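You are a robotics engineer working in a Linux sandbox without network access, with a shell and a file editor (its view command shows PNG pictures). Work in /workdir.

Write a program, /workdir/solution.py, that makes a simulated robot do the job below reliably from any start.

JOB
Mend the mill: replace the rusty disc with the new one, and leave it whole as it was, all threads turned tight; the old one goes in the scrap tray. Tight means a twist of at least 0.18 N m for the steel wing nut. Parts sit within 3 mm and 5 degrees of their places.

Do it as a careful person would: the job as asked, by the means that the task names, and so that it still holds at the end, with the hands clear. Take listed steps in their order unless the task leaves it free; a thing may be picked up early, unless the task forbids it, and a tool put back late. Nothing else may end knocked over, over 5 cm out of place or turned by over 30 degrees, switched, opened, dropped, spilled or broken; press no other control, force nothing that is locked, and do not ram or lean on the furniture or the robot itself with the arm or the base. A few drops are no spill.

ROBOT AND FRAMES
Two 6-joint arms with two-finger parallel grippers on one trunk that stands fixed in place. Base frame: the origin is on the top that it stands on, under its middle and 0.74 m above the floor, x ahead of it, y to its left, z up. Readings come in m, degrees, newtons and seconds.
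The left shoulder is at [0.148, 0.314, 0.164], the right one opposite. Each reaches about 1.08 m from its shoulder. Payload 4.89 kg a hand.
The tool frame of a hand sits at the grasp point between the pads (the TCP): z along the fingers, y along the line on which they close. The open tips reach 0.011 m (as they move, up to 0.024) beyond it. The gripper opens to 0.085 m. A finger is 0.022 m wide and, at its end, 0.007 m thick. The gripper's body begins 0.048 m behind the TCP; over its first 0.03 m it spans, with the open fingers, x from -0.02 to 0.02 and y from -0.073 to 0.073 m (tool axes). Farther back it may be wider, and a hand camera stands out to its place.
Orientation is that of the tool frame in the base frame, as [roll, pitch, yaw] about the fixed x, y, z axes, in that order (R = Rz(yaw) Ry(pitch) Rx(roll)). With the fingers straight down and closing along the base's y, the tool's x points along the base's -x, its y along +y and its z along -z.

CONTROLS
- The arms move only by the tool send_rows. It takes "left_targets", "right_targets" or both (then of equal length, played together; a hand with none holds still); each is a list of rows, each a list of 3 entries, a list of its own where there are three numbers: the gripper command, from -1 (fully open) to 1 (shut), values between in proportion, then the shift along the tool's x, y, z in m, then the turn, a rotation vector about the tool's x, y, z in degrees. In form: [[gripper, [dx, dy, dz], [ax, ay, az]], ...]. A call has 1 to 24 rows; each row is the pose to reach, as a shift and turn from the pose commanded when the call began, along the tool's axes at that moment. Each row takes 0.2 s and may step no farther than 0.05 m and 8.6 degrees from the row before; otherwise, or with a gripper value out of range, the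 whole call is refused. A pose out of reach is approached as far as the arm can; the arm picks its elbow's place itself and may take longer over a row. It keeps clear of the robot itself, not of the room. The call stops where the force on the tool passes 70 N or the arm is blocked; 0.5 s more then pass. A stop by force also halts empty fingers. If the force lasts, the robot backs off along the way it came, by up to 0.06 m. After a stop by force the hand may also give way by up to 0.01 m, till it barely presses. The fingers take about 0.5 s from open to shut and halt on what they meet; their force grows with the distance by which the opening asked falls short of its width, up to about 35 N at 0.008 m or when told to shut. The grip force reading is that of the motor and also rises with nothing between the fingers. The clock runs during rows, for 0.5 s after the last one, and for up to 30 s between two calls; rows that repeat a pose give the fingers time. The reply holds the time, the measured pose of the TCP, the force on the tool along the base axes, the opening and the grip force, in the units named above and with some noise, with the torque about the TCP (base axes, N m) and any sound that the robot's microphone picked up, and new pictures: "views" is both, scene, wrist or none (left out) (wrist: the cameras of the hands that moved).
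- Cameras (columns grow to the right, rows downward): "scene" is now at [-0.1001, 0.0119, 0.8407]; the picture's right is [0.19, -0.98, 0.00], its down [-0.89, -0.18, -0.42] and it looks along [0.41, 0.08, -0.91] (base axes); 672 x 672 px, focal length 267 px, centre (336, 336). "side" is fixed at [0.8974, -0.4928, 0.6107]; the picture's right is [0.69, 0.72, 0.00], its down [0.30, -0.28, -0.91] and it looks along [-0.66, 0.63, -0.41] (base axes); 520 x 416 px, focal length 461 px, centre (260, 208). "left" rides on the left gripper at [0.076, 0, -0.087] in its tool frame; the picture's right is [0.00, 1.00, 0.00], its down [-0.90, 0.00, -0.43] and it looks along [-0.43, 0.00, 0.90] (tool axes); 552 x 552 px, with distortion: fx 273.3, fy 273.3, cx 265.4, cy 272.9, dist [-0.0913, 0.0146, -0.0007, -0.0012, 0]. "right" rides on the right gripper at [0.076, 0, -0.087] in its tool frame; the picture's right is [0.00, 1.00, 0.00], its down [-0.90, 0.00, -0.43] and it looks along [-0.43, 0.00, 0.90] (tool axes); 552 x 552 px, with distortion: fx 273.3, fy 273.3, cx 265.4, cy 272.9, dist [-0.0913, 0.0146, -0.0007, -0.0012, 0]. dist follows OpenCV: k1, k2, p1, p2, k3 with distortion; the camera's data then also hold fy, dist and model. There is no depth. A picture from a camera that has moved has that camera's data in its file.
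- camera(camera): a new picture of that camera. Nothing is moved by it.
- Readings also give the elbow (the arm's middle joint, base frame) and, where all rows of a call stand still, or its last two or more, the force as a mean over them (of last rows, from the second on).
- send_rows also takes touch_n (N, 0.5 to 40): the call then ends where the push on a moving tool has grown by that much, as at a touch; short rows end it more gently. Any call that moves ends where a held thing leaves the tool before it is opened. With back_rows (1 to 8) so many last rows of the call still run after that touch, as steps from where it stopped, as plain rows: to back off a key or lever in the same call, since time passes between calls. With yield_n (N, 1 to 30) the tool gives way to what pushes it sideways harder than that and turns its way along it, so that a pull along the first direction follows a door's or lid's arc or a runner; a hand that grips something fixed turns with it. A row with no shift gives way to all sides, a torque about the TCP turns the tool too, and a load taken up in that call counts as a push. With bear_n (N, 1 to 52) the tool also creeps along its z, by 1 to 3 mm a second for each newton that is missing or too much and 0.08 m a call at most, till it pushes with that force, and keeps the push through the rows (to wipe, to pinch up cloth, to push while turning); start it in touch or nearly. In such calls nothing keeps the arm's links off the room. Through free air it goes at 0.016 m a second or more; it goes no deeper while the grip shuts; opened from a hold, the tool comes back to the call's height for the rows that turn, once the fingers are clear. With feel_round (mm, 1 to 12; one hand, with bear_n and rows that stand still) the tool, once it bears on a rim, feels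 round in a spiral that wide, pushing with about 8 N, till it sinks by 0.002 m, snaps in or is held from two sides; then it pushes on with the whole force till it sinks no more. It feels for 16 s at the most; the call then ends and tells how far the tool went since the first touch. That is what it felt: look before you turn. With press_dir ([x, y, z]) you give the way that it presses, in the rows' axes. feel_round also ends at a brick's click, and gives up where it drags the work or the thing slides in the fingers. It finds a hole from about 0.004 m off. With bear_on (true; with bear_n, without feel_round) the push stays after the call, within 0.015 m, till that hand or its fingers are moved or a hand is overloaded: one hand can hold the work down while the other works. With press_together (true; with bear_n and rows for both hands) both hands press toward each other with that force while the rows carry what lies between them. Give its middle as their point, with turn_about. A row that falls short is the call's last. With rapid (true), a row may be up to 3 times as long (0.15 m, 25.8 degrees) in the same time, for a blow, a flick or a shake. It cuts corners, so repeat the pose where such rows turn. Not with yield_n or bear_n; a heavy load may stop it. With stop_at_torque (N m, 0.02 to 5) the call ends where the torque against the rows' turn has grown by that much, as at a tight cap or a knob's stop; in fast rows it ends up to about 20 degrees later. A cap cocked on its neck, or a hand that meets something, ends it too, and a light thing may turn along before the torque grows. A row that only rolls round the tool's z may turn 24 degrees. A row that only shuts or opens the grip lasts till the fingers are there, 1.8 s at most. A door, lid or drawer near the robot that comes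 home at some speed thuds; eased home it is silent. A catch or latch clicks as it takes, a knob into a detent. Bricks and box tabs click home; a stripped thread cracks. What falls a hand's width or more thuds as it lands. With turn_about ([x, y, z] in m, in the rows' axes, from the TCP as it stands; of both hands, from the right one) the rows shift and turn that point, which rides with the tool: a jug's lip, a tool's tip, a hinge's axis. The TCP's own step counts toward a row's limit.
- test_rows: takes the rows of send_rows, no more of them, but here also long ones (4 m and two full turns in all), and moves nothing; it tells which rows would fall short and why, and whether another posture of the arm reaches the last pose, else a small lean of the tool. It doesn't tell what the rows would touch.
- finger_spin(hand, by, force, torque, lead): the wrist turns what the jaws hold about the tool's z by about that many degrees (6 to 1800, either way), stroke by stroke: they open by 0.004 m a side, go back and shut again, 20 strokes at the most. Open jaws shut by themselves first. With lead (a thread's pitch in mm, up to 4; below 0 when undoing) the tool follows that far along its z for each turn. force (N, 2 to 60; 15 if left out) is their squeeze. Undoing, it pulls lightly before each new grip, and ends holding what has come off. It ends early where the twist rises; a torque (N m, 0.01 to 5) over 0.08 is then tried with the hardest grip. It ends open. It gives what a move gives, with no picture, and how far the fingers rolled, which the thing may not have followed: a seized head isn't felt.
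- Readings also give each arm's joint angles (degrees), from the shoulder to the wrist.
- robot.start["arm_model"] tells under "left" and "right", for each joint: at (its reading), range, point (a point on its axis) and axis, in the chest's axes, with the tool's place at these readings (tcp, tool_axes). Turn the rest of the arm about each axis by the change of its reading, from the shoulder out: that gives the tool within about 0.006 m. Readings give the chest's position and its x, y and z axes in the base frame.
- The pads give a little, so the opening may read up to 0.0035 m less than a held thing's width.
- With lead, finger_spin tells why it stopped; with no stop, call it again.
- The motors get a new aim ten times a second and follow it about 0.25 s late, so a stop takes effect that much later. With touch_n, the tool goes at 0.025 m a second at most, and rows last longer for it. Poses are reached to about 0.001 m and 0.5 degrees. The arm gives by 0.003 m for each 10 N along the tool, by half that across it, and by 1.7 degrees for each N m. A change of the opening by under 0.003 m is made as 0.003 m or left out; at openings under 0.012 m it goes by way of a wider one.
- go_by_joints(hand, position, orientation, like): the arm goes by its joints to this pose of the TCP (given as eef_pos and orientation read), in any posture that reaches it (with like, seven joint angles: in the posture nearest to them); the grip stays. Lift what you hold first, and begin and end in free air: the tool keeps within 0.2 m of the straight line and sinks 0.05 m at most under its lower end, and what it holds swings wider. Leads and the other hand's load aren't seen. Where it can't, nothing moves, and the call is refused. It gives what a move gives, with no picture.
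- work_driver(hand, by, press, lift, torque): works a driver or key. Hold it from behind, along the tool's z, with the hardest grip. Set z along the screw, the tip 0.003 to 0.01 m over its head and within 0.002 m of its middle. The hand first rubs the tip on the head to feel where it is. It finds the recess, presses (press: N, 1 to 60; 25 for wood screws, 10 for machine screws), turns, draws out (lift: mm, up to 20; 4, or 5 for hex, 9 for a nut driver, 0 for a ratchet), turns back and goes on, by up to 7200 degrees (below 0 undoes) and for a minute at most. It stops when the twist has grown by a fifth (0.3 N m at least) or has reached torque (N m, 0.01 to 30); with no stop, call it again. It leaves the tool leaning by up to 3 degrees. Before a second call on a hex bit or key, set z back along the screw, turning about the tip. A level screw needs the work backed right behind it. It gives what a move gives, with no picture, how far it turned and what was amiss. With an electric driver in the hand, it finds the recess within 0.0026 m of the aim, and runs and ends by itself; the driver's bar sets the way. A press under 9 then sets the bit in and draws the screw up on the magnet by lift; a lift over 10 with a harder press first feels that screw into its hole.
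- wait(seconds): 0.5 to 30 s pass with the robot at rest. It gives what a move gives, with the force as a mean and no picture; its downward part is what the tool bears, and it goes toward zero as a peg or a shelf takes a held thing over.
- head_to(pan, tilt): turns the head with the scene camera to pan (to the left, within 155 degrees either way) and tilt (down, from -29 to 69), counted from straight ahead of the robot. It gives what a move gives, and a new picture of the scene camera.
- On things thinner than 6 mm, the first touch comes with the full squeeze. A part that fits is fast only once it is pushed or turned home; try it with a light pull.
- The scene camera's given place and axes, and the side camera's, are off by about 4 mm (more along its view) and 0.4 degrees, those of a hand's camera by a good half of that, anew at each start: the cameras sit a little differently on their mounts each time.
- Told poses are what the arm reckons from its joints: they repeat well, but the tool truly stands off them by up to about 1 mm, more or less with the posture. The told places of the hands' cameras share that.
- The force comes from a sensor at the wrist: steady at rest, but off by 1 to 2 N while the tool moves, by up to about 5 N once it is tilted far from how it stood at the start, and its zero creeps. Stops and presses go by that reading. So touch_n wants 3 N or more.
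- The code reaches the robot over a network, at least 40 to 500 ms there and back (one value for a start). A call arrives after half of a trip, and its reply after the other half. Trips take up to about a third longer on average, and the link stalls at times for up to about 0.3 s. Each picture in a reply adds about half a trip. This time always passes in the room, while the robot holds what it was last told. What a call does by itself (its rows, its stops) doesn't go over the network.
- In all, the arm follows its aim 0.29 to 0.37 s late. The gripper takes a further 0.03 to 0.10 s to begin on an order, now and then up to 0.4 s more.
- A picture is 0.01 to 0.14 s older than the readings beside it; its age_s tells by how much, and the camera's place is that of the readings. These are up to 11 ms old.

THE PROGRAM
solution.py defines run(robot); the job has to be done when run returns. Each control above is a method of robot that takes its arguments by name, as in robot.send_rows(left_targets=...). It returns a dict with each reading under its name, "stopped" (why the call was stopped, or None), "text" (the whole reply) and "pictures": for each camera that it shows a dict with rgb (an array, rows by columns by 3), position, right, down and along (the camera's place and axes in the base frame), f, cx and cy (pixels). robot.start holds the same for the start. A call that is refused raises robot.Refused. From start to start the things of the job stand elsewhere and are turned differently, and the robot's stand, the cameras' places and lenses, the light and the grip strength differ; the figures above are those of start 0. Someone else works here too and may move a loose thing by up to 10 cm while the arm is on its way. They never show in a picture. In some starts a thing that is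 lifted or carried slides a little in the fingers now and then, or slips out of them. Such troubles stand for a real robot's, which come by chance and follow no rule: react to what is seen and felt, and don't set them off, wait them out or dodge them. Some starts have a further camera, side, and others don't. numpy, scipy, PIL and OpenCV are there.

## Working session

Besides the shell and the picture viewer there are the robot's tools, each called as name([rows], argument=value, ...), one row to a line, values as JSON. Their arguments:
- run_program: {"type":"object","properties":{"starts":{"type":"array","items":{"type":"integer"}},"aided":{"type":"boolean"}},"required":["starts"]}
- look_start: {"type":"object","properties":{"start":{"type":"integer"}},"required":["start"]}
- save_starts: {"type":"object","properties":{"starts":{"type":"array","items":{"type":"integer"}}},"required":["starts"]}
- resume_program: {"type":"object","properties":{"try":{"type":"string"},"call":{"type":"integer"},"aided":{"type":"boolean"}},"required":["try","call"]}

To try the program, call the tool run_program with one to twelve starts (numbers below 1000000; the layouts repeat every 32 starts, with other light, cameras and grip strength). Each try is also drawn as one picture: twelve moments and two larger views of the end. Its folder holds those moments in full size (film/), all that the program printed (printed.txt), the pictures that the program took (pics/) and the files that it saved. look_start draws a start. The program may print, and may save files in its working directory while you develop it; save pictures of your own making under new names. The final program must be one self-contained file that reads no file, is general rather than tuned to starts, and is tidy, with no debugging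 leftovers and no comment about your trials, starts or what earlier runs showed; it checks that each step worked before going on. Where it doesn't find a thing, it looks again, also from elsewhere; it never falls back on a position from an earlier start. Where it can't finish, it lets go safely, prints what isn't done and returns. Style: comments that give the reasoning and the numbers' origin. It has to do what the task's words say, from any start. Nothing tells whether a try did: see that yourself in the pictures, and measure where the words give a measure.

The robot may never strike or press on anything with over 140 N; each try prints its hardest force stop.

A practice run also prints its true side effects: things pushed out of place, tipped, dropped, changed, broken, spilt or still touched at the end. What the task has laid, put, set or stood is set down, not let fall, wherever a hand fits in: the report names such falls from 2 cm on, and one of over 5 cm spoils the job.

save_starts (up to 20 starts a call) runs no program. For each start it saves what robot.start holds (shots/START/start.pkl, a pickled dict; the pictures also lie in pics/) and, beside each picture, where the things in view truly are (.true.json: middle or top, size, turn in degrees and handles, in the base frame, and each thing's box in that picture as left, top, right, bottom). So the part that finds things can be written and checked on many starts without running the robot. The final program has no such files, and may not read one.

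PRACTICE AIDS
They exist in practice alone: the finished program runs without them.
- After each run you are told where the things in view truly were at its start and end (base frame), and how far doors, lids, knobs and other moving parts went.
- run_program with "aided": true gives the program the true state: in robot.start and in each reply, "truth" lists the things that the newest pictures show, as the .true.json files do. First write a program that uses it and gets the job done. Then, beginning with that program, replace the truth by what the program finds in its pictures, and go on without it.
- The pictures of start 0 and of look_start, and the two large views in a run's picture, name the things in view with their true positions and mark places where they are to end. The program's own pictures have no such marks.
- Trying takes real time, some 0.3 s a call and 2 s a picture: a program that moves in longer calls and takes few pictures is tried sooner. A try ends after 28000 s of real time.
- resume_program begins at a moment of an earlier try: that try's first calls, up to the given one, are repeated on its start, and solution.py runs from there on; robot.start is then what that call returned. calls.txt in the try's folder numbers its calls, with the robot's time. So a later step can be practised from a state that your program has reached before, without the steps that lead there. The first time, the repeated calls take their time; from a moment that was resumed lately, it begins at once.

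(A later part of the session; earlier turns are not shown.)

run_program(starts=[0,3,4,8,13,17,1,2,19,6,10,29], aided=true)

```text
start 0: the program ran to its end; ended at 2177 s after 1232 calls; force stops 1, the hardest at 75 N; side effects: none; picture: runs/038_start0/film.png
truly, at the start (base frame, m): new disc middle [0.135, 0.173, 0.021], turned -25.0 degrees; mill yoke middle [0.108, 0.1, 0.124], turned 0.0 degrees; steel wing nut middle [0.134, 0.16, 0.125], turned -3.0 degrees; steel wing nut middle [0.134, 0.04, 0.125], turned -3.0 degrees; rusty disc middle [0.092, 0.1, 0.124], turned 180.0 degrees; nix scrap top [0.145, -0.12, 0.004], turned 87.0 degrees
truly, at the end (base frame, m): new disc middle [0.206, 0.041, 0.021], turned -37.0 degrees; mill yoke middle [0.108, 0.1, 0.124], turned 0.0 degrees; steel wing nut middle [0.134, 0.16, 0.125], turned 2.0 degrees; steel wing nut middle [0.237, 0.122, 0.01], turned -167.0 degrees; rusty disc middle [0.092, 0.1, 0.124], turned 180.0 degrees; nix scrap top [0.145, -0.12, 0.004], turned 87.0 degrees; hand mill crank middle [-0.115, 0.101, 0.053], turned to 0.0 degrees (shut 0.0, open 360.0); scrap tray middle [0.145, -0.12, 0.015], turned 87.0 degrees
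truly, parts that move: hand mill crank turns from 0 (shut) to 360 (open) degrees: 0 at the start, 0 to 0 on the way, 0 at the end
Trouble: dropped on purpose.
Trouble: stopped in row 1 (left hand): the force on the tool passed its limit at 75 N (the readings are from after the stop); the commanded pose is now the measured one.
Trouble: the first nut can't be found.
Trouble: the first nut can't be found.
Trouble: the first nut can't be found.
Trouble: the first nut can't be found.
Trouble: the first nut can't be found.
Not done: take off the first nut; take off the second nut; draw the yoke back; lay the rusty disc in the tray; put the new disc on the shaft; push the yoke home; screw the first nut on tight; screw the second nut on tight.

start 3: the program ran to its end; ended at 2063 s after 1167 calls; force stops 0; side effects: none; picture: runs/038_start3/film.png
truly, at the start (base frame, m): new disc middle [0.325, 0.02, 0.021], turned 133.0 degrees; mill yoke middle [0.092, 0.1, 0.124], turned 180.0 degrees; steel wing nut middle [0.066, 0.04, 0.125], turned 177.0 degrees; steel wing nut middle [0.066, 0.16, 0.125], turned 177.0 degrees; rusty disc middle [0.108, 0.1, 0.124], turned 0.0 degrees; nix scrap top [0.038, 0.191, 0.004], turned -73.0 degrees; leaflet middle [0.426, 0.418, 0.133], turned -90.0 degrees; hand mill crank middle [0.315, 0.099, 0.053], turned to 0.0 degrees (shut 0.0, open 360.0)
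truly, at the end (base frame, m): new disc middle [-0.005, -0.141, 0.021], turned -65.0 degrees; mill yoke middle [0.092, 0.1, 0.124], turned -1.0 degrees; steel wing nut middle [0.08, -0.267, 0.018], turned -45.0 degrees; steel wing nut middle [-0.019, -0.241, 0.01], turned -30.0 degrees; rusty disc middle [0.107, 0.1, 0.124], turned 90.0 degrees; nix scrap top [0.067, 0.202, 0.004], turned -29.0 degrees; hand mill crank middle [0.315, 0.099, 0.053], turned to 0.0 degrees (shut 0.0, open 360.0); scrap tray middle [0.067, 0.202, 0.015], turned -29.0 degrees
truly, parts that move: hand mill crank turns from 0 (shut) to 360 (open) degrees: 0 at the start, 0 to 0 on the way, 0 at the end
Trouble: dropped on purpose.
Trouble: a part slipped out of the fingers.
Trouble: a part slipped out of the fingers.
Trouble: the second nut can't be found.
Trouble: a pose was out of reach.
Trouble: stopped in row 1 (right hand): the arm was blocked (forearm on something outside); the commanded pose is now the measured one.
Trouble: the second nut lies out of the fingers' reach.
Trouble: the second nut lies out of the fingers' reach.
Trouble: a part slipped out of the fingers.
Trouble: the second nut can't be found.
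Not done: take off the second nut; draw the yoke back; lay the rusty disc in the tray; put the new disc on the shaft; push the yoke home; screw the first nut on tight; screw the second nut on tight.

start 4: the program ran to its end; ended at 1253 s after 620 calls; force stops 0; side effects: none; picture: runs/038_start4/film.png
truly, at the start (base frame, m): new disc middle [0.301, -0.201, 0.021], turned 93.0 degrees; mill yoke middle [0.093, -0.1, 0.124], turned -180.0 degrees; steel wing nut middle [0.066, -0.16, 0.125], turned 177.0 degrees; steel wing nut middle [0.066, -0.04, 0.125], turned 177.0 degrees; rusty disc middle [0.108, -0.1, 0.124], turned 0.0 degrees; nix scrap top [0.209, 0.169, 0.004], turned -94.0 degrees; hand mill crank middle [0.315, -0.101, 0.053], turned to 0.0 degrees (shut 0.0, open 360.0)
truly, at the end (base frame, m): new disc middle [0.108, -0.1, 0.124], turned 90.0 degrees; mill yoke middle [0.093, -0.1, 0.124], turned 82.0 degrees; steel wing nut middle [0.066, -0.16, 0.125], turned 90.0 degrees; steel wing nut middle [0.066, -0.04, 0.125], turned -90.0 degrees; rusty disc middle [0.216, 0.168, 0.025], turned 161.0 degrees; nix scrap top [0.209, 0.169, 0.004], turned -94.0 degrees; hand mill crank middle [0.315, -0.101, 0.053], turned to 0.0 degrees (shut 0.0, open 360.0)
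truly, parts that move: hand mill crank turns from 0 (shut) to 360 (open) degrees: 0 at the start, 0 to 0 on the way, 0 at the end
Trouble: dropped on purpose.
Trouble: dropped on purpose.
Trouble: dropped on purpose.
The mill is mended.

start 8: the program ran to its end; ended at 1746 s after 930 calls; force stops 0; side effects: nix nut0 on the floor; picture: runs/038_start8/film.png
truly, at the start (base frame, m): new disc middle [0.265, -0.275, 0.021], turned -40.0 degrees; mill yoke middle [0.093, -0.1, 0.124], turned -180.0 degrees; steel wing nut middle [0.066, -0.16, 0.125], turned 177.0 degrees; steel wing nut middle [0.066, -0.04, 0.125], turned 177.0 degrees; rusty disc middle [0.108, -0.1, 0.124], turned 0.0 degrees; nix scrap top [0.069, 0.159, 0.004], turned -130.0 degrees; hand mill crank middle [0.315, -0.101, 0.053], turned to 0.0 degrees (shut 0.0, open 360.0); leaflet middle [0.414, 0.13, 0.133], turned -103.0 degrees
truly, at the end (base frame, m): new disc middle [0.108, -0.1, 0.124], turned 90.0 degrees; mill yoke middle [0.093, -0.1, 0.124], turned 160.0 degrees; steel wing nut middle [-0.322, -0.08, -0.733], turned -158.0 degrees; steel wing nut middle [0.066, -0.04, 0.125], turned 90.0 degrees; rusty disc middle [0.075, 0.157, 0.025], turned 156.0 degrees; nix scrap top [0.069, 0.159, 0.004], turned -130.0 degrees; hand mill crank middle [0.315, -0.101, 0.053], turned to 0.0 degrees (shut 0.0, open 360.0); scrap tray middle [0.069, 0.159, 0.015], turned -130.0 degrees; leaflet middle [0.414, 0.13, 0.133], turned -103.0 degrees
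truly, parts that move: hand mill crank turns from 0 (shut) to 360 (open) degrees: 0 at the start, 0 to 0 on the way, 0 at the end
Trouble: dropped on purpose.
Trouble: dropped on purpose.
Trouble: the second nut lies out of the fingers' reach.
Trouble: the second nut can't be found.
Trouble: the second nut lies out of the fingers' reach.
Trouble: the second nut lies out of the fingers' reach.
Trouble: the second nut can't be found.
Trouble: the second nut lies out of the fingers' reach.
Not done: screw the second nut on tight.

start 13: the program ran to its end; ended at 2591 s after 1567 calls; force stops 0; side effects: nix nut1 on the floor; picture: runs/038_start13/film.png
truly, at the start (base frame, m): new disc middle [0.228, -0.031, 0.021], turned 177.0 degrees; mill yoke middle [0.092, 0.1, 0.124], turned 180.0 degrees; steel wing nut middle [0.066, 0.04, 0.125], turned 177.0 degrees; steel wing nut middle [0.066, 0.16, 0.125], turned 177.0 degrees; rusty disc middle [0.108, 0.1, 0.124], turned 0.0 degrees; nix scrap top [0.046, 0.236, 0.004], turned -51.0 degrees; leaflet middle [0.459, 0.321, 0.133], turned -96.0 degrees
truly, at the end (base frame, m): new disc middle [0.108, 0.1, 0.124], turned -90.0 degrees; mill yoke middle [0.091, 0.1, 0.124], turned 180.0 degrees; steel wing nut middle [-0.02, -0.3, 0.01], turned 18.0 degrees; steel wing nut middle [-0.058, -0.658, -0.73], turned 92.0 degrees; rusty disc middle [0.048, 0.234, 0.025], turned 137.0 degrees; nix scrap top [0.046, 0.236, 0.004], turned -51.0 degrees; hand mill crank middle [0.315, 0.099, 0.053], turned to 0.0 degrees (shut 0.0, open 360.0); scrap tray middle [0.046, 0.236, 0.015], turned -51.0 degrees
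truly, parts that move: hand mill crank turns from 0 (shut) to 360 (open) degrees: 0 at the start, 0 to 0 on the way, 0 at the end
Trouble: a part slipped out of the fingers.
Trouble: dropped on purpose.
Trouble: dropped on purpose.
Trouble: dropped on purpose.
Trouble: dropped on purpose.
Trouble: a pose was out of reach.
Trouble: the new disc doesn't go on.
Trouble: a part slipped out of the fingers.
Trouble: dropped on purpose.
Trouble: stopped in row 4 (right hand): the arm was blocked (forearm on something outside); the commanded pose is now the measured one.
Trouble: the first nut can't be found.
Trouble: the first nut can't be found.
Trouble: the first nut can't be found.
Trouble: the first nut lies out of the fingers' reach.
Trouble: the first nut can't be found.
Trouble: the first nut can't be found.
Not done: screw the first nut on tight; screw the second nut on tight.

start 17: the program ran to its end; ended at 877 s after 433 calls; force stops 0; side effects: none; picture: runs/038_start17/film.png
truly, at the start (base frame, m): new disc middle [0.259, -0.176, 0.021], turned -42.0 degrees; mill yoke middle [0.093, -0.05, 0.124], turned -180.0 degrees; steel wing nut middle [0.066, -0.11, 0.125], turned 177.0 degrees; steel wing nut middle [0.066, 0.01, 0.125], turned 177.0 degrees; rusty disc middle [0.108, -0.05, 0.124], turned 0.0 degrees; nix scrap top [0.04, 0.149, 0.004], turned -95.0 degrees; leaflet middle [0.449, 0.222, 0.133], turned -96.0 degrees; hand mill crank middle [0.315, -0.051, 0.053], turned to 0.0 degrees (shut 0.0, open 360.0)
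truly, at the end (base frame, m): new disc middle [0.108, -0.05, 0.124], turned 90.0 degrees; mill yoke middle [0.093, -0.05, 0.124], turned 94.0 degrees; steel wing nut middle [0.066, -0.11, 0.125], turned 90.0 degrees; steel wing nut middle [0.066, 0.01, 0.125], turned -90.0 degrees; rusty disc middle [0.042, 0.151, 0.025], turned 148.0 degrees; nix scrap top [0.04, 0.149, 0.004], turned -95.0 degrees; hand mill crank middle [0.315, -0.051, 0.053], turned to 0.0 degrees (shut 0.0, open 360.0); scrap tray middle [0.04, 0.149, 0.015], turned -95.0 degrees
truly, parts that move: hand mill crank turns from 0 (shut) to 360 (open) degrees: 0 at the start, 0 to 0 on the way, 0 at the end
The mill is mended.

start 1: the program ran to its end; ended at 1534 s after 800 calls; force stops 0; side effects: none; picture: runs/038_start1/film.png
truly, at the start (base frame, m): new disc middle [0.109, -0.244, 0.021], turned -148.0 degrees; mill yoke middle [0.092, 0.0, 0.124], turned 180.0 degrees; steel wing nut middle [0.066, -0.06, 0.125], turned 177.0 degrees; steel wing nut middle [0.066, 0.06, 0.125], turned 177.0 degrees; rusty disc middle [0.108, 0.0, 0.124], turned 0.0 degrees; nix scrap top [0.093, 0.232, 0.004], turned -56.0 degrees; leaflet middle [0.376, 0.277, 0.133], turned -73.0 degrees; hand mill crank middle [0.315, -0.001, 0.053], turned to 0.0 degrees (shut 0.0, open 360.0)
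truly, at the end (base frame, m): new disc middle [0.108, 0.0, 0.124], turned 90.0 degrees; mill yoke middle [0.093, 0.0, 0.124], turned -140.0 degrees; steel wing nut middle [0.066, -0.06, 0.125], turned -90.0 degrees; steel wing nut middle [0.066, 0.06, 0.125], turned 90.0 degrees; rusty disc middle [0.097, 0.231, 0.025], turned -168.0 degrees; nix scrap top [0.093, 0.232, 0.004], turned -56.0 degrees; hand mill crank middle [0.315, -0.001, 0.053], turned to 0.0 degrees (shut 0.0, open 360.0)
truly, parts that move: hand mill crank turns from 0 (shut) to 360 (open) degrees: 0 at the start, 0 to 0 on the way, 0 at the end
Trouble: dropped on purpose.
Trouble: a part slipped out of the fingers.
Trouble: a part slipped out of the fingers.
Trouble: dropped on purpose.
Trouble: dropped on purpose.
Trouble: a pose was out of reach.
Trouble: a part slipped out of the fingers.
Trouble: dropped on purpose.
The mill is mended.

start 2: the program ran to its end; ended at 1777 s after 885 calls; force stops 0; side effects: none; picture: runs/038_start2/film.png
truly, at the start (base frame, m): new disc middle [0.057, -0.188, 0.021], turned 73.0 degrees; mill yoke middle [0.092, -0.1, 0.124], turned 180.0 degrees; steel wing nut middle [0.066, -0.16, 0.125], turned 177.0 degrees; steel wing nut middle [0.066, -0.04, 0.125], turned 177.0 degrees; rusty disc middle [0.108, -0.1, 0.124], turned 0.0 degrees; nix scrap top [0.168, 0.08, 0.004], turned -84.0 degrees; hand mill crank middle [0.315, -0.101, 0.053], turned to 0.0 degrees (shut 0.0, open 360.0); leaflet middle [0.373, 0.174, 0.133], turned -91.0 degrees
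truly, at the end (base frame, m): new disc middle [-0.02, -0.129, 0.021], turned 91.0 degrees; mill yoke middle [0.043, -0.1, 0.122], turned 180.0 degrees; steel wing nut middle [-0.005, -0.3, 0.01], turned 15.0 degrees; steel wing nut middle [-0.005, -0.22, 0.01], turned 0.0 degrees; rusty disc middle [0.229, -0.279, 0.021], turned -93.0 degrees; nix scrap top [0.168, 0.08, 0.004], turned -84.0 degrees; hand mill crank middle [0.315, -0.101, 0.053], turned to 0.0 degrees (shut 0.0, open 360.0); scrap tray middle [0.168, 0.08, 0.015], turned -84.0 degrees
truly, parts that move: hand mill crank turns from 0 (shut) to 360 (open) degrees: 0 at the start, 0 to 0 on the way, 0 at the end
Trouble: dropped on purpose.
Trouble: the rusty disc can't be found.
Trouble: the rusty disc can't be found.
Trouble: the rusty disc can't be found.
Trouble: the rusty disc can't be found.
Trouble: the rusty disc can't be found.
Trouble: no free way was found for the right arm.
Not done: lay the rusty disc in the tray; put the new disc on the shaft; push the yoke home; screw the first nut on tight; screw the second nut on tight.

start 19: the program ran to its end; ended at 1111 s after 619 calls; force stops 0; side effects: nix plate worn was dropped, not set down; picture: runs/038_start19/film.png
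truly, at the start (base frame, m): new disc middle [0.024, -0.115, 0.021], turned 107.0 degrees; mill yoke middle [0.092, 0.05, 0.124], turned 180.0 degrees; steel wing nut middle [0.066, -0.01, 0.125], turned 177.0 degrees; steel wing nut middle [0.066, 0.11, 0.125], turned 177.0 degrees; rusty disc middle [0.108, 0.05, 0.124], turned 0.0 degrees; nix scrap top [0.066, 0.153, 0.004], turned -81.0 degrees; leaflet middle [0.372, 0.379, 0.133], turned -97.0 degrees
truly, at the end (base frame, m): new disc middle [0.108, 0.05, 0.124], turned -90.0 degrees; mill yoke middle [0.093, 0.049, 0.124], turned -104.0 degrees; steel wing nut middle [0.066, -0.01, 0.125], turned 90.0 degrees; steel wing nut middle [0.066, 0.11, 0.125], turned 90.0 degrees; rusty disc middle [0.083, 0.178, 0.025], turned 170.0 degrees; nix scrap top [0.066, 0.153, 0.004], turned -81.0 degrees; scrap tray middle [0.066, 0.153, 0.015], turned -81.0 degrees; hand mill crank middle [0.315, 0.049, 0.053], turned to 0.0 degrees (shut 0.0, open 360.0)
truly, parts that move: hand mill crank turns from 0 (shut) to 360 (open) degrees: 0 at the start, 0 to 0 on the way, 0 at the end
Trouble: dropped on purpose.
Trouble: dropped on purpose.
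Trouble: dropped on purpose.
Trouble: dropped on purpose.
Trouble: dropped on purpose.
The mill is mended.

start 6: the program ran to its end; ended at 1182 s after 670 calls; force stops 0; side effects: none; picture: runs/038_start6/film.png
truly, at the start (base frame, m): leaflet middle [0.434, 0.243, 0.133], turned -87.0 degrees; hand mill crank middle [0.315, -0.001, 0.053], turned to 0.0 degrees (shut 0.0, open 360.0)
truly, at the end (base frame, m): new disc middle [0.108, 0.0, 0.124], turned 90.0 degrees; mill yoke middle [0.093, 0.0, 0.124], turned -101.0 degrees; steel wing nut middle [0.066, -0.06, 0.125], turned -90.0 degrees; steel wing nut middle [0.066, 0.06, 0.125], turned 90.0 degrees; rusty disc middle [0.021, 0.14, 0.025], turned 78.0 degrees; nix scrap top [0.022, 0.142, 0.004], turned -92.0 degrees; hand mill crank middle [0.315, -0.001, 0.053], turned to 0.0 degrees (shut 0.0, open 360.0); scrap tray middle [0.022, 0.142, 0.015], turned -92.0 degrees
truly, parts that move: hand mill crank turns from 0 (shut) to 360 (open) degrees: 0 at the start, 0 to 0 on the way, 0 at the end
Trouble: dropped on purpose.
Trouble: dropped on purpose.
Trouble: dropped on purpose.
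Trouble: dropped on purpose.
Trouble: dropped on purpose.
The mill is mended.

start 10: the program ran to its end; ended at 1374 s after 807 calls; force stops 0; side effects: nix plate is still touched; picture: runs/038_start10/film.png
truly, at the start (base frame, m): new disc middle [0.164, -0.099, 0.021], turned -40.0 degrees; mill yoke middle [0.093, 0.0, 0.124], turned 180.0 degrees; steel wing nut middle [0.066, -0.06, 0.125], turned 177.0 degrees; steel wing nut middle [0.066, 0.06, 0.125], turned 177.0 degrees; rusty disc middle [0.108, 0.0, 0.124], turned 0.0 degrees; nix scrap top [0.005, 0.23, 0.004], turned -99.0 degrees; leaflet middle [0.367, 0.296, 0.133], turned -70.0 degrees
truly, at the end (base frame, m): new disc middle [0.118, 0.0, 0.36], turned -115.0 degrees; mill yoke middle [0.092, 0.0, 0.124], turned 180.0 degrees; steel wing nut middle [-0.004, -0.3, 0.01], turned 15.0 degrees; steel wing nut middle [-0.019, -0.239, 0.01], turned -30.0 degrees; rusty disc middle [0.009, 0.227, 0.025], turned 178.0 degrees; nix scrap top [0.005, 0.23, 0.004], turned -99.0 degrees; hand mill crank middle [0.315, -0.001, 0.053], turned to 0.0 degrees (shut 0.0, open 360.0); scrap tray middle [0.005, 0.23, 0.015], turned -99.0 degrees
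truly, parts that move: hand mill crank turns from 0 (shut) to 360 (open) degrees: 0 at the start, 0 to 0 on the way, 0 at the end
Trouble: dropped on purpose.
Trouble: a pose was out of reach.
Trouble: dropped on purpose.
Trouble: the new disc lies out of the fingers' reach.
Trouble: the new disc lies out of the fingers' reach.
Trouble: the new disc lies out of the fingers' reach.
Trouble: the new disc lies out of the fingers' reach.
Trouble: the new disc lies out of the fingers' reach.
Not done: put the new disc on the shaft; push the yoke home; screw the first nut on tight; screw the second nut on tight.

start 29: the program ran to its end; ended at 1658 s after 1044 calls; force stops 0; side effects: none; picture: runs/038_start29/film.png
truly, at the start (base frame, m): new disc middle [0.263, 0.0, 0.021], turned 139.0 degrees; mill yoke middle [0.092, 0.1, 0.124], turned 180.0 degrees; steel wing nut middle [0.066, 0.04, 0.125], turned 177.0 degrees; steel wing nut middle [0.066, 0.16, 0.125], turned 177.0 degrees; rusty disc middle [0.108, 0.1, 0.124], turned 0.0 degrees; nix scrap top [0.103, 0.268, 0.004], turned -84.0 degrees; leaflet middle [0.38, 0.365, 0.133], turned -80.0 degrees
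truly, at the end (base frame, m): new disc middle [-0.007, -0.141, 0.021], turned -53.0 degrees; mill yoke middle [0.093, 0.1, 0.124], turned -180.0 degrees; steel wing nut middle [0.066, 0.04, 0.125], turned -179.0 degrees; steel wing nut middle [0.153, 0.082, 0.016], turned -65.0 degrees; rusty disc middle [0.108, 0.1, 0.124], turned 0.0 degrees; nix scrap top [0.103, 0.268, 0.004], turned -84.0 degrees; hand mill crank middle [0.315, 0.099, 0.053], turned to 0.0 degrees (shut 0.0, open 360.0); scrap tray middle [0.103, 0.268, 0.015], turned -84.0 degrees; leaflet middle [0.38, 0.365, 0.133], turned -80.0 degrees
truly, parts that move: hand mill crank turns from 0 (shut) to 360 (open) degrees: 0 at the start, 0 to 0 on the way, 0 at the end
Trouble: dropped on purpose.
Trouble: the first nut can't be found.
Trouble: the first nut can't be found.
Trouble: the first nut can't be found.
Trouble: the first nut can't be found.
Trouble: the first nut can't be found.
Trouble: the first nut can't be found.
Not done: take off the first nut; take off the second nut; draw the yoke back; lay the rusty disc in the tray; put the new disc on the shaft; push the yoke home; screw the first nut on tight; screw the second nut on tight.
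```

```bash
cd /workdir; for s in 0 29; do echo == $s; grep -n "DROPPED\|FAIL\|DONE\|GAVE" runs/038_start$s/log.txt | cut -c1-260; done
```

```text
== 0
17:DONE prepare #104 166.0 cpu 35 N[130,106,21]/0 y[108,100,124]/90 n[134,160,125]/90 n[134,40,125]/90 R[92,100,124]/90
26:DONE <lambda> #131 203.4 cpu 39 N[206,41,21]/0 y[108,100,124]/90 n[134,160,125]/90 n[134,40,125]/90 R[92,100,124]/90
32:    DROPPED at [205.   98.3  95. ]
33:FAIL Slip('dropped on purpose') #168 296.1 send < travel < set_down < take_off < remove_nut < undo_nut < logged N[206,41,21]/0 y[108,100,124]/90 n[134,160,125]/90 n[203,174,10]/180 R[92,100,124]/90
50:FAIL Trouble('stopped in row 1 (left hand): the force on the tool passed its limit at 75 N (the readings are from after the stop); the commanded pose is now the measured one') #311 538.6 send < send < line < settle < travel < look < look_round < find < find
80:FAIL Trouble("the first nut can't be found") #527 925.0 find < find < ready < undo_nut < logged N[206,41,21]/0 y[108,100,124]/90 n[134,160,125]/90 n[216,201,10]/180 R[92,100,124]/90
102:FAIL Trouble("the first nut can't be found") #692 1194.2 find < find < ready < undo_nut < logged N[206,41,21]/0 y[108,100,124]/90 n[134,160,125]/90 n[216,201,10]/180 R[92,100,124]/90
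124:FAIL Trouble("the first nut can't be found") #856 1486.9 find < find < ready < undo_nut < logged N[206,41,21]/0 y[108,100,124]/90 n[134,160,125]/90 n[216,201,10]/180 R[92,100,124]/90
146:FAIL Trouble("the first nut can't be found") #1027 1797.5 find < find < ready < undo_nut < logged N[206,41,21]/0 y[108,100,124]/90 n[134,160,125]/90 n[216,201,10]/180 R[92,100,124]/90
177:FAIL Trouble("the first nut can't be found") #1228 2169.4 find < find < ready < undo_nut < logged N[206,41,21]/0 y[108,100,124]/90 n[134,160,125]/90 n[237,122,10]/180 R[92,100,124]/90
178:GAVE UP undo_nut #1228 2169.4 cpu 490 N[206,41,21]/0 y[108,100,124]/90 n[134,160,125]/90 n[237,122,10]/180 R[92,100,124]/90
== 29
14:DONE prepare #62 105.1 cpu 30 N[263,0,21]/0 y[92,100,124]/90 n[66,40,125]/90 n[66,160,125]/90 R[108,100,124]/90
24:DONE <lambda> #97 152.0 cpu 36 N[-7,-141,21]/0 y[92,100,124]/90 n[66,40,125]/90 n[66,160,125]/90 R[108,100,124]/90
30:    DROPPED at [ 92.4   1.6 209. ]
32:FAIL Slip('dropped on purpose') #135 243.3 send < travel < set_down < take_off < remove_nut < undo_nut < logged N[-7,-141,21]/0 y[93,100,124]/90 n[66,40,125]/90 n[153,82,16]/90 R[108,100,124]/90
54:FAIL Trouble("the first nut can't be found") #299 477.6 find < find < ready < undo_nut < logged N[-7,-141,21]/0 y[93,100,124]/90 n[66,40,125]/90 n[153,82,16]/90 R[108,100,124]/90
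76:FAIL Trouble("the first nut can't be found") #456 721.7 find < find < ready < undo_nut < logged N[-7,-141,21]/0 y[93,100,124]/90 n[66,40,125]/90 n[153,82,16]/90 R[108,100,124]/90
98:FAIL Trouble("the first nut can't be found") #599 953.7 find < find < ready < undo_nut < logged N[-7,-141,21]/0 y[93,100,124]/90 n[66,40,125]/90 n[153,82,16]/90 R[108,100,124]/90
120:FAIL Trouble("the first nut can't be found") #755 1191.4 find < find < ready < undo_nut < logged N[-7,-141,21]/0 y[93,100,124]/90 n[66,40,125]/90 n[153,82,16]/90 R[108,100,124]/90
142:FAIL Trouble("the first nut can't be found") #888 1401.4 find < find < ready < undo_nut < logged N[-7,-141,21]/0 y[93,100,124]/90 n[66,40,125]/90 n[153,82,16]/90 R[108,100,124]/90
164:FAIL Trouble("the first nut can't be found") #1039 1650.3 find < find < ready < undo_nut < logged N[-7,-141,21]/0 y[93,100,124]/90 n[66,40,125]/90 n[153,82,16]/90 R[108,100,124]/90
165:GAVE UP undo_nut #1039 1650.3 cpu 425 N[-7,-141,21]/0 y[93,100,124]/90 n[66,40,125]/90 n[153,82,16]/90 R[108,100,124]/90
```

```bash
cd /workdir && cat sh2.py h.py | head -120
```

```text
import pickle,glob,sys,numpy as np,cv2,vis
from PIL import Image,ImageDraw
def load(run):
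    f=open(f'/workdir/runs/{run}/shots.pk','rb');L=[]
    while True:
        try: s=pickle.load(f)
        except EOFError: return L
        s['pic']['rgb']=cv2.imdecode(s['pic']['rgb'],1);s['k']=len(L);L.append(s)
if __name__=='__main__':
    L=load(sys.argv[1]);a,b=map(int,sys.argv[2].split(':'));w=int(sys.argv[4]) if len(sys.argv)>4 else 300;ims=[]
    for s in L[a:b]:
        I=Image.fromarray(s['pic']['rgb']).resize((w,w));ImageDraw.Draw(I).text((3,3),f"{s['k']} #{s['call']} {s['tag']}",fill=(0,255,255));ims.append(I)
    print(len(L));vis.hcat(ims,int(sys.argv[3]) if len(sys.argv)>3 else 5).save('/tmp/s.png')
# offline: rebuild the program's state at a recorded picture, on a kinematic mock
import sys,time,glob,types,numpy as np,mock,sh2,vis
from PIL import Image,ImageDraw
np.set_printoptions(precision=2,suppress=True,linewidth=200)
exec(''.join(open(f).read() for f in sorted(glob.glob('/workdir/src/*.py'))),globals())
def put(m,joints,width=None):
    for h,q in joints.items():
        T=m.T[h]=m.arm[h].tools(q)[0];m.d[h+'_eef_pos']=T[:3,3].tolist();m.d[h+'_orientation']=Rotation.from_matrix(T[:3,:3]).as_euler('xyz',degrees=True).tolist()
        m.d[h+'_joint angles']=np.insert(q,2,0).tolist()
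def view_of(job,s):
    H=job.link.hands;robot=np.vstack([post_balls(),*(h.arm.balls(s['joints'][n],s['width'] if n==s['hand'] else .085) for n,h in H.items())])
    v=View(H[s['hand']],s['pic'],robot,job.link.shapes);v.rgb=s['pic']['rgb'];return v
def rebuild(run,k,L=None):
    L=L or sh2.load(run);s=L[k];m=mock.Mock(3,globals());put(m,s['joints']);m.d[s['hand']+'_width']=s['width'];m.start=m.d
    job=Job(m);e=job.eyes;link=job.link;e.hand=link.hands[L[2]['hand']];e.hand.opening=s['width'];t=s if k>6 or len(L)<8 else L[7]
    e.hand.mount_error=next(x['mount'] for x in L[max(k,7):]+[s] if x['hand']==e.hand.name)
    e.set_mill(t['mill'],t['bench']);e.views=[view_of(job,x) for x in L[:7]]
    link.things['room']=bench_solids(e.bench,np.sign(e.hand.arm.shoulder@e.bench[:3,1]));link.over_bench=box(e.bench,(-BENCH_DEPTH,-BENCH_HALF,-1),(0,BENCH_HALF,2));e.map_bench()
    if 'rusty disc' not in s['frames']: link.forget('rusty disc')
    for n,f in s['frames'].items():
        if n=='yoke': job.slide=(inverse(e.mill)@f)[2,3];link.record('yoke',YOKE,f,yoke_solids(e.mill,job.slide))
        elif n!='mill': (NUT if 'nut' in n else DISC if 'disc' in n else TRAY).record(link,n,f)
    return job,L
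def why(hand,q,**k):
    b=gripper_balls(hand.width);r={n:hand.arm.room(q,b,[],s)[0] for n,s in hand.link.things.items()}
    r.update(post=hand.arm.room(q,b,post_solids(),[])[0],other=hand.arm.room(q,b,hand.other.solids,[])[0],own=hand.arm.room(q,b,[],[])[0])
    return {n:int(v*1e3) for n,v in sorted(r.items(),key=lambda x:x[1])[:4]}
def overlay(view,items,box=None,z=2):
    I=Image.fromarray(view.rgb);box=box or (0,0,552,552)
    I=I.crop(box).resize((int((box[2]-box[0])*z),int((box[3]-box[1])*z)),Image.BICUBIC);d=ImageDraw.Draw(I)
    for shape,frame,wo in items:
        p,a,_=view.outline(shape,frame,wo)
        for u,v in (view.project(carry(frame,p))-box[:2])*z: d.ellipse([u-1,v-1,u+1,v+1],fill=(0,255,255))
    return I
def around(view,p,r):
    u,v=view.project(np.array(p)).astype(int);return (u-r,v-r,u+r,v+r)
def map_picture(e,z=3):
    cells=e.cells();out=[]
    for view in e.views:
        shown=view.shows(cells.reshape(-1,3),margin=.008).reshape(cells.shape[:2]);rgb=sample(view.rgb,view.project(cells))*shown[...,None];out.append(rgb)
    c=e.link.things['clutter'][0](cells+.1*Z);out.append(np.dstack([(c<-.024)*255,(c<0)*128,0*c]).astype(np.uint8))
    return [Image.fromarray(o.astype(np.uint8)).resize((240*z//2,140*z//2)) for o in out]
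```

```bash
cd /workdir && for s in 3 8 13 2 10; do echo == $s; grep -n "DROPPED\|FAIL\|GAVE" runs/038_start$s/log.txt | sed 's/ < logged//; s/send < //g; s/ y\[[-0-9,]*\]\/[0-9]*//; s/Trouble//' | cut -c1-270; done
```

```text
== 3
26:    DROPPED at [  79.9 -191.8  114.3]
28:FAIL Slip('dropped on purpose') #120 272.3 travel < set_down < take_off < remove_nut < undo_nut N[-5,-141,21]/0 n[66,40,125]/90 n[70,-261,7]/90 R[108,100,124]/90
44:FAIL Slip('a part slipped out of the fingers') #178 358.3 travel < set_down < transfer < ready < undo_nut N[-5,-141,21]/0 n[66,40,125]/90 n[88,-205,7]/90 R[108,100,124]/90
69:FAIL Slip('a part slipped out of the fingers') #278 549.1 travel < set_down < take_off < remove_nut < undo_nut N[-5,-141,21]/0 n[80,-267,18]/121 n[-19,-241,10]/0 R[108,100,124]/90
91:FAIL ("the second nut can't be found") #439 822.1 find < find < ready < undo_nut N[-5,-141,21]/0 n[80,-267,18]/121 n[-19,-241,10]/0 R[108,100,124]/90
106:FAIL ('a pose was out of reach') #530 965.4 travel < reach < take < pick_up < pick_up < transfer < ready < undo_nut N[-5,-141,21]/0 n[80,-267,18]/121 n[-19,-241,10]/0 R[108,100,124]/90
111:FAIL ('stopped in row 1 (right hand): the arm was blocked (forearm on something outside); the commanded pose is now the measured one') #555 1007.5 line < settle < travel < look < look_round < find < find < ready < undo_nut N[-5,-141,21]/0 n[80,-267,18]/121 n[-19,-24
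142:FAIL NoRoom("the second nut lies out of the fingers' reach") #720 1254.9 transfer < ready < undo_nut N[-5,-141,21]/0 n[80,-267,18]/121 n[-19,-241,10]/0 R[108,100,124]/90
174:FAIL NoRoom("the second nut lies out of the fingers' reach") #888 1574.6 transfer < ready < undo_nut N[-5,-141,21]/0 n[80,-267,18]/121 n[-19,-241,10]/0 R[108,100,124]/90
183:FAIL Slip('a part slipped out of the fingers') #929 1647.0 travel < set_down < transfer < ready < undo_nut N[-5,-141,21]/0 n[80,-267,18]/121 n[-19,-241,10]/0 R[107,100,124]/90
206:FAIL ("the second nut can't be found") #1162 2055.8 find < find < ready < undo_nut N[-5,-141,21]/0 n[80,-267,18]/121 n[-19,-241,10]/0 R[107,100,124]/90
207:GAVE UP undo_nut #1162 2055.8 cpu 404 N[-5,-141,21]/0 n[80,-267,18]/121 n[-19,-241,10]/0 R[107,100,124]/90
== 8
83:    DROPPED at [   4.2 -262.3   50.5]
84:FAIL Slip('dropped on purpose') #361 746.6 travel < put_on < fit_nut N[108,-100,124]/90 n[-3,-301,10]/0 n[66,-40,125]/90 R[75,157,25]/0
91:    DROPPED at [ -12.2 -288.2   37.4]
92:FAIL Slip('dropped on purpose') #383 775.4 line < move < pick_up < pick_up < transfer < ready < put_on < fit_nut N[108,-100,124]/90 n[-2,-300,10]/1 n[66,-40,125]/90 R[75,157,25]/0
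107:FAIL NoRoom("the second nut lies out of the fingers' reach") #476 928.6 transfer < ready < put_on < fit_nut N[108,-100,124]/90 n[-322,-80,-733]/90 n[66,-40,125]/90 R[75,157,25]/0
124:FAIL ("the second nut can't be found") #579 1103.9 find < find < ready < put_on < fit_nut N[108,-100,124]/90 n[-322,-80,-733]/90 n[66,-40,125]/90 R[75,157,25]/0
133:FAIL NoRoom("the second nut lies out of the fingers' reach") #651 1214.2 transfer < ready < put_on < fit_nut N[108,-100,124]/90 n[-322,-80,-733]/90 n[66,-40,125]/90 R[75,157,25]/0
146:FAIL NoRoom("the second nut lies out of the fingers' reach") #736 1378.3 transfer < ready < put_on < fit_nut N[108,-100,124]/90 n[-322,-80,-733]/90 n[66,-40,125]/90 R[75,157,25]/0
163:FAIL ("the second nut can't be found") #853 1610.3 find < find < ready < put_on < fit_nut N[108,-100,124]/90 n[-322,-80,-733]/90 n[66,-40,125]/90 R[75,157,25]/0
174:FAIL NoRoom("the second nut lies out of the fingers' reach") #925 1735.7 transfer < ready < put_on < fit_nut N[108,-100,124]/90 n[-322,-80,-733]/90 n[66,-40,125]/90 R[75,157,25]/0
175:GAVE UP fit_nut #925 1735.7 cpu 283 N[108,-100,124]/90 n[-322,-80,-733]/90 n[66,-40,125]/90 R[75,157,25]/0
== 13
21:FAIL Slip('a part slipped out of the fingers') #80 146.1 travel < set_down < transfer < ready < <lambda> N[128,-78,21]/0 n[66,40,125]/90 n[66,160,125]/90 R[108,100,124]/90
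69:    DROPPED at [ -15.3 -138.2   29.4]
70:FAIL Slip('dropped on purpose') #280 531.9 line < move < pick_up < pick_up < put_on < fit_disc N[-5,-141,21]/0 n[-20,-302,10]/0 n[-6,-241,10]/0 R[48,234,25]/0
94:    DROPPED at [217.4 -25.8  39.1]
96:FAIL Slip('dropped on purpose') #458 773.9 line < transfer < ready < put_on < fit_disc N[191,-24,23]/130 n[-20,-302,10]/0 n[-6,-241,10]/0 R[48,234,25]/0
103:    DROPPED at [  37.7 -201.9  142.9]
106:FAIL Slip('dropped on purpose') #483 812.6 travel < set_down < transfer < ready < put_on < fit_disc N[21,-238,21]/0 n[-20,-302,10]/0 n[-58,-658,-730]/0 R[48,234,25]/0
113:    DROPPED at [ -18.4 -243.7  100.8]
114:FAIL Slip('dropped on purpose') #509 851.6 travel < set_down < transfer < ready < put_on < fit_disc N[-43,-355,21]/0 n[-20,-300,10]/0 n[-58,-658,-730]/0 R[48,234,25]/0
119:FAIL ('a pose was out of reach') #526 874.4 line < reach < take < pick_up < pick_up < put_on < fit_disc N[-43,-355,21]/0 n[-20,-300,10]/0 n[-58,-658,-730]/0 R[48,234,25]/0
125:FAIL ("the new disc doesn't go on") #547 915.2 put_on < fit_disc N[79,99,184]/104 n[-20,-300,10]/0 n[-58,-658,-730]/0 R[48,234,25]/0
134:FAIL Slip('a part slipped out of the fingers') #572 966.2 travel < put_on < fit_disc N[-3,-155,21]/0 n[-20,-300,10]/0 n[-58,-658,-730]/0 R[48,234,25]/0
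139:    DROPPED at [120.6 168.9 325.9]
141:FAIL Slip('dropped on purpose') #597 1009.3 travel < put_on < fit_disc N[257,322,21]/0 n[-20,-300,10]/0 n[-58,-658,-730]/0 R[48,234,25]/0
150:FAIL ('stopped in row 4 (right hand): the arm was blocked (forearm on something outside); the commanded pose is now the measured one') #624 1046.0 line < reach < take < pick_up < pick_up < transfer < ready < put_on < fit_disc N[257,322,21]/0 n[-20,-300,10]/0 n[-58,-
196:FAIL ("the first nut can't be found") #859 1458.9 find < find < ready < put_on < fit_nut N[108,100,124]/90 n[-20,-300,10]/0 n[-58,-658,-730]/0 R[48,234,25]/0
218:FAIL ("the first nut can't be found") #994 1669.1 find < find < ready < put_on < fit_nut N[108,100,124]/90 n[-20,-300,10]/0 n[-58,-658,-730]/0 R[48,234,25]/0
241:FAIL ("the first nut can't be found") #1142 1924.8 find < find < ready < put_on < fit_nut N[108,100,124]/90 n[-20,-300,10]/0 n[-58,-658,-730]/0 R[48,234,25]/0
252:FAIL NoRoom("the first nut lies out of the fingers' reach") #1208 2025.8 transfer < ready < put_on < fit_nut N[108,100,124]/90 n[-20,-300,10]/0 n[-58,-658,-730]/0 R[48,234,25]/0
276:FAIL ("the first nut can't be found") #1384 2314.2 find < find < ready < put_on < fit_nut N[108,100,124]/90 n[-20,-300,10]/0 n[-58,-658,-730]/0 R[48,234,25]/0
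298:FAIL ("the first nut can't be found") #1562 2583.8 find < find < ready < put_on < fit_nut N[108,100,124]/90 n[-20,-300,10]/0 n[-58,-658,-730]/0 R[48,234,25]/0
299:GAVE UP fit_nut #1562 2583.8 cpu 574 N[108,100,124]/90 n[-20,-300,10]/0 n[-58,-658,-730]/0 R[48,234,25]/0
== 2
48:    DROPPED at [114.9 -31.  253.9]
49:FAIL Slip('dropped on purpose') #209 440.9 travel < set_down < take_off < remove_disc < scrap_disc N[-7,-121,21]/0 n[-5,-300,10]/0 n[-5,-220,10]/0 R[37,-84,27]/8
72:FAIL ("the rusty disc can't be found") #317 648.6 find < find < scrap_disc N[-7,-121,21]/0 n[-5,-300,10]/0 n[-5,-220,10]/0 R[37,-84,27]/8
95:FAIL ("the rusty disc can't be found") #420 840.5 find < find < scrap_disc N[-7,-121,21]/0 n[-5,-300,10]/0 n[-5,-220,10]/0 R[37,-84,27]/8
119:FAIL ("the rusty disc can't be found") #564 1086.9 find < find < scrap_disc N[-7,-121,21]/0 n[-5,-300,10]/0 n[-5,-220,10]/0 R[37,-84,27]/8
142:FAIL ("the rusty disc can't be found") #703 1360.8 find < find < scrap_disc N[-7,-121,21]/0 n[-5,-300,10]/0 n[-5,-220,10]/0 R[37,-84,27]/8
165:FAIL ("the rusty disc can't be found") #842 1627.2 find < find < scrap_disc N[-7,-121,21]/0 n[-5,-300,10]/0 n[-5,-220,10]/0 R[37,-84,27]/8
173:FAIL NoRoom('no free way was found for the right arm') #871 1686.3 travel < set_down < transfer < scrap_disc N[-20,-129,21]/0 n[-5,-300,10]/0 n[-5,-220,10]/0 R[24,-93,47]/8
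174:GAVE UP scrap_disc #871 1686.3 cpu 377 N[-20,-129,21]/0 n[-5,-300,10]/0 n[-5,-220,10]/0 R[24,-93,47]/8
== 10
27:    DROPPED at [  83.7 -231.7  116.6]
28:FAIL Slip('dropped on purpose') #116 245.3 travel < set_down < take_off < remove_nut < undo_nut N[-3,-140,21]/0 n[66,-60,125]/90 n[79,-256,10]/0 R[108,0,124]/90
74:FAIL ('a pose was out of reach') #290 564.6 line < put_on < fit_disc N[73,0,129]/90 n[-4,-300,10]/0 n[-19,-239,10]/0 R[9,227,25]/0
82:    DROPPED at [ -28.8 -136.2   29.4]
83:FAIL Slip('dropped on purpose') #314 612.6 line < move < pick_up < pick_up < put_on < fit_disc N[-17,-139,21]/0 n[-4,-300,10]/0 n[-19,-239,10]/0 R[9,227,25]/0
95:FAIL NoRoom("the new disc lies out of the fingers' reach") #378 700.3 transfer < ready < put_on < fit_disc N[215,139,249]/56 n[-4,-300,10]/0 n[-19,-239,10]/0 R[9,227,25]/0
98:FAIL NoRoom("the new disc lies out of the fingers' reach") #382 707.1 transfer < ready < put_on < fit_disc N[162,168,172]/28 n[-4,-300,10]/0 n[-19,-239,10]/0 R[9,227,25]/0
119:FAIL NoRoom("the new disc lies out of the fingers' reach") #493 858.8 transfer < ready < put_on < fit_disc N[190,181,235]/122 n[-4,-300,10]/0 n[-19,-239,10]/0 R[9,227,25]/0
142:FAIL NoRoom("the new disc lies out of the fingers' reach") #612 1043.0 transfer < ready < put_on < fit_disc N[98,128,257]/88 n[-4,-300,10]/0 n[-19,-239,10]/0 R[9,227,25]/0
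166:FAIL NoRoom("the new disc lies out of the fingers' reach") #803 1366.7 transfer < ready < put_on < fit_disc N[164,165,180]/37 n[-4,-300,10]/0 n[-19,-239,10]/0 R[9,227,25]/0
167:GAVE UP fit_disc #803 1366.7 cpu 230 N[164,165,180]/37 n[-4,-300,10]/0 n[-19,-239,10]/0 R[9,227,25]/0
```

```bash
cd /workdir && for s in 1 4 6 19 17; do echo == $s; grep -n "DROPPED\|FAIL\|GAVE" runs/038_start$s/log.txt | sed 's/ < logged//; s/send < //g; s/ y\[[-0-9,]*\]\/[0-9]*//; s/Trouble//' | cut -c1-250; grep -h "press \|run_down\|poke" runs/038_start$s/log.txt | cut -c1-200; done
```

```text
== 1
25:    DROPPED at [  83.9 -238.2  100.4]
26:FAIL Slip('dropped on purpose') #118 240.0 travel < set_down < take_off < remove_nut < undo_nut N[-4,-139,21]/0 n[66,-60,125]/90 n[85,-234,6]/117 R[108,0,124]/90
67:FAIL Slip('a part slipped out of the fingers') #287 548.8 travel < put_on < fit_disc N[166,-162,24]/129 n[0,-241,10]/0 n[-23,-296,10]/0 R[97,231,25]/0
83:FAIL Slip('a part slipped out of the fingers') #340 639.1 travel < set_down < transfer < ready < put_on < fit_disc N[123,-219,21]/0 n[0,-241,10]/0 n[-23,-296,10]/0 R[97,231,25]/0
95:    DROPPED at [  63.2 -168.6   92.7]
96:FAIL Slip('dropped on purpose') #385 712.3 travel < put_on < fit_disc N[25,-246,21]/0 n[-25,-270,10]/0 n[-23,-296,10]/0 R[97,231,25]/0
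103:    DROPPED at [  -7.7 -167.2   83.8]
104:FAIL Slip('dropped on purpose') #413 754.4 travel < set_down < transfer < ready < put_on < fit_disc N[-15,-189,21]/0 n[-25,-270,10]/0 n[-23,-296,10]/0 R[97,231,25]/0
110:FAIL ('a pose was out of reach') #441 804.5 line < put_on < fit_disc N[75,1,127]/87 n[-25,-270,10]/0 n[-23,-296,10]/0 R[97,231,25]/0
120:FAIL Slip('a part slipped out of the fingers') #473 876.1 travel < put_on < fit_disc N[237,-157,24]/131 n[-25,-270,10]/0 n[-23,-296,10]/0 R[97,231,25]/0
128:    DROPPED at [ 213.4 -126.2  100.7]
129:FAIL Slip('dropped on purpose') #501 917.1 travel < set_down < transfer < ready < put_on < fit_disc N[247,-151,24]/129 n[-25,-270,10]/0 n[-23,-296,10]/0 R[97,231,25]/0
   run_down ['first nut', 0] -> (8,25) #654 1254.3 cpu0
    press True 0@-24/0N 6@-16/5N 13@-15/10N 16@-12/12N 20@-8/15N 20@-3/16N 24@-1/20N 26@1/22N 27@2/24N 29@4/27N 29@5/28N 32@8/29N
   poke ['first nut'] -> None #676 1287.1 cpu0
   run_down ['second nut', 0] -> (-30,25) #768 1489.8 cpu1
    press True 11@28/10N 16@28/14N 19@30/16N 21@31/17N 23@33/19N 26@35/21N 27@36/22N 28@37/23N 30@38/26N
   poke ['second nut'] -> None #787 1518.3 cpu0
== 4
77:    DROPPED at [ -11.  -220.9   65.3]
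78:FAIL Slip('dropped on purpose') #341 677.7 travel < put_on < fit_nut N[108,-100,124]/90 n[-4,-299,10]/0 n[-8,-254,7]/90 R[216,168,25]/0
85:    DROPPED at [  -7.6 -245.4   43.2]
86:FAIL Slip('dropped on purpose') #365 715.0 line < transfer < ready < put_on < fit_nut N[108,-100,124]/90 n[-4,-299,10]/0 n[-14,-263,6]/117 R[216,168,25]/0
101:    DROPPED at [ -14.1 -185.3   75.9]
102:FAIL Slip('dropped on purpose') #426 826.0 travel < set_down < transfer < ready < put_on < fit_nut N[108,-100,124]/90 n[-4,-299,10]/0 n[-11,-195,10]/0 R[216,168,25]/0
   run_down ['first nut', 0] -> (-36.5,33) #496 1014.0 cpu1
    press True 7@36/6N 14@36/11N 19@39/17N 19@41/16N 21@43/18N 23@44/18N 27@46/22N 26@47/21N 27@48/22N 29@49/25N 31@50/27N
   poke ['first nut'] -> None #517 1046.6 cpu0
   run_down ['second nut', 0] -> (-17.1,25) #586 1207.8 cpu0
    press True 11@20/9N 17@22/13N 18@26/14N 23@28/17N 24@30/19N 26@31/21N 28@33/23N 29@34/25N 30@36/26N
   poke ['second nut'] -> None #605 1236.5 cpu0
== 6
16:    DROPPED at [  80.5 -177.2   71. ]
17:FAIL Slip('dropped on purpose') #73 111.5 travel < set_down < transfer < ready < <lambda> N[78,-188,21]/0 n[66,-60,125]/90 n[66,60,125]/90 R[108,0,124]/90
24:    DROPPED at [  28.  -154.1   73.1]
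25:FAIL Slip('dropped on purpose') #98 142.6 travel < set_down < transfer < ready < <lambda> N[28,-168,21]/0 n[66,-60,125]/90 n[66,60,125]/90 R[108,0,124]/90
50:    DROPPED at [ -30.2 -289.3   57.8]
51:FAIL Slip('dropped on purpose') #219 399.1 travel < set_down < take_off < remove_nut < undo_nut N[-6,-139,21]/0 n[-34,-318,7]/90 n[-5,-239,10]/0 R[108,0,124]/90
65:    DROPPED at [ 244.  -187.6   24.8]
66:FAIL Slip('dropped on purpose') #270 474.4 line < move < pick_up < pick_up < transfer < ready < undo_nut N[-6,-139,21]/0 n[225,-182,7]/90 n[-5,-239,10]/0 R[108,0,124]/90
73:    DROPPED at [ 215.9 -192.7   47.8]
74:FAIL Slip('dropped on purpose') #296 508.1 travel < set_down < transfer < ready < undo_nut N[-6,-139,21]/0 n[199,-198,7]/90 n[-5,-239,10]/0 R[108,0,124]/90
   run_down ['first nut', 0] -> (5.45,25) #520 906.1 cpu0
    press True 0@-19/0N 5@-11/4N 13@-10/10N 18@-9/14N 24@-5/18N 27@-3/20N 25@-2/20N 22@-1/20N 28@2/24N 25@5/23N 30@7/26N 30@8/28N
   poke ['first nut'] -> None #542 935.8 cpu0
   run_down ['second nut', 0] -> (-33.2,25) #637 1142.6 cpu0
    press True 10@29/8N 15@30/12N 20@32/16N 22@34/17N 24@35/19N 25@37/20N 27@38/23N 31@41/26N
   poke ['second nut'] -> None #655 1166.7 cpu0
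== 19
35:    DROPPED at [   4.8 -117.2  112.3]
36:FAIL Slip('dropped on purpose') #175 345.6 travel < set_down < take_off < remove_nut < undo_nut N[-4,-150,21]/0 n[26,-144,18]/0 n[-5,-251,10]/0 R[108,50,124]/90
67:    DROPPED at [ 78.1 182.6 169. ]
68:FAIL Slip('dropped on purpose') #316 541.1 travel < set_down < take_off < remove_disc < scrap_disc N[-4,-150,21]/0 n[-34,-310,10]/0 n[-5,-251,10]/0 R[83,178,25]/0
76:    DROPPED at [ 99.6 -84.3 275.6]
78:FAIL Slip('dropped on purpose') #350 590.1 travel < put_on < fit_disc N[104,-76,21]/0 n[-34,-310,10]/0 n[-5,-251,10]/0 R[83,178,25]/0
85:    DROPPED at [   7.5 -136.5   72.4]
86:FAIL Slip('dropped on purpose') #376 624.6 travel < set_down < transfer < ready < put_on < fit_disc N[5,-141,21]/0 n[-34,-310,10]/0 n[-5,-251,10]/0 R[83,178,25]/0
91:    DROPPED at [  -7.9 -154.1   59.8]
92:FAIL Slip('dropped on purpose') #403 666.2 travel < put_on < fit_disc N[5,-157,21]/0 n[-34,-310,10]/0 n[-5,-251,10]/0 R[83,178,25]/0
   run_down ['first nut', 0] -> (-2.14,25) #500 886.7 cpu0
    press True -0@-12/1N 3@-7/3N 11@-5/9N 16@-4/13N 19@3/16N 20@6/16N 22@8/18N 23@9/19N 26@13/20N 26@14/21N 26@15/21N 29@18/23N 31@19/24N
   poke ['first nut'] -> None #523 919.5 cpu0
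   run_down ['second nut', 0] -> (-55.4,25) #587 1071.2 cpu1
    press True 9@52/8N 13@52/11N 17@53/15N 21@54/17N 22@56/20N 26@59/22N 28@61/24N 31@62/26N
   poke ['second nut'] -> None #605 1096.2 cpu0
== 17
   run_down ['first nut', 0] -> (-55,29) #316 657.2 cpu1
    press True 4@40/3N 9@39/9N 12@41/13N 14@45/15N 17@49/17N 23@51/21N 23@54/22N 26@55/24N 25@56/24N 29@59/26N 29@60/27N 33@61/30N
   poke ['first nut'] -> None #337 688.1 cpu0
   run_down ['second nut', 0] -> (-20.4,25) #396 828.4 cpu0
    press True 7@19/6N 11@21/10N 16@23/14N 20@28/16N 22@30/18N 24@33/19N 25@34/20N 27@35/22N 28@36/24N 28@35/25N 30@36/27N 31@37/29N
   poke ['second nut'] -> None #418 861.0 cpu0
```

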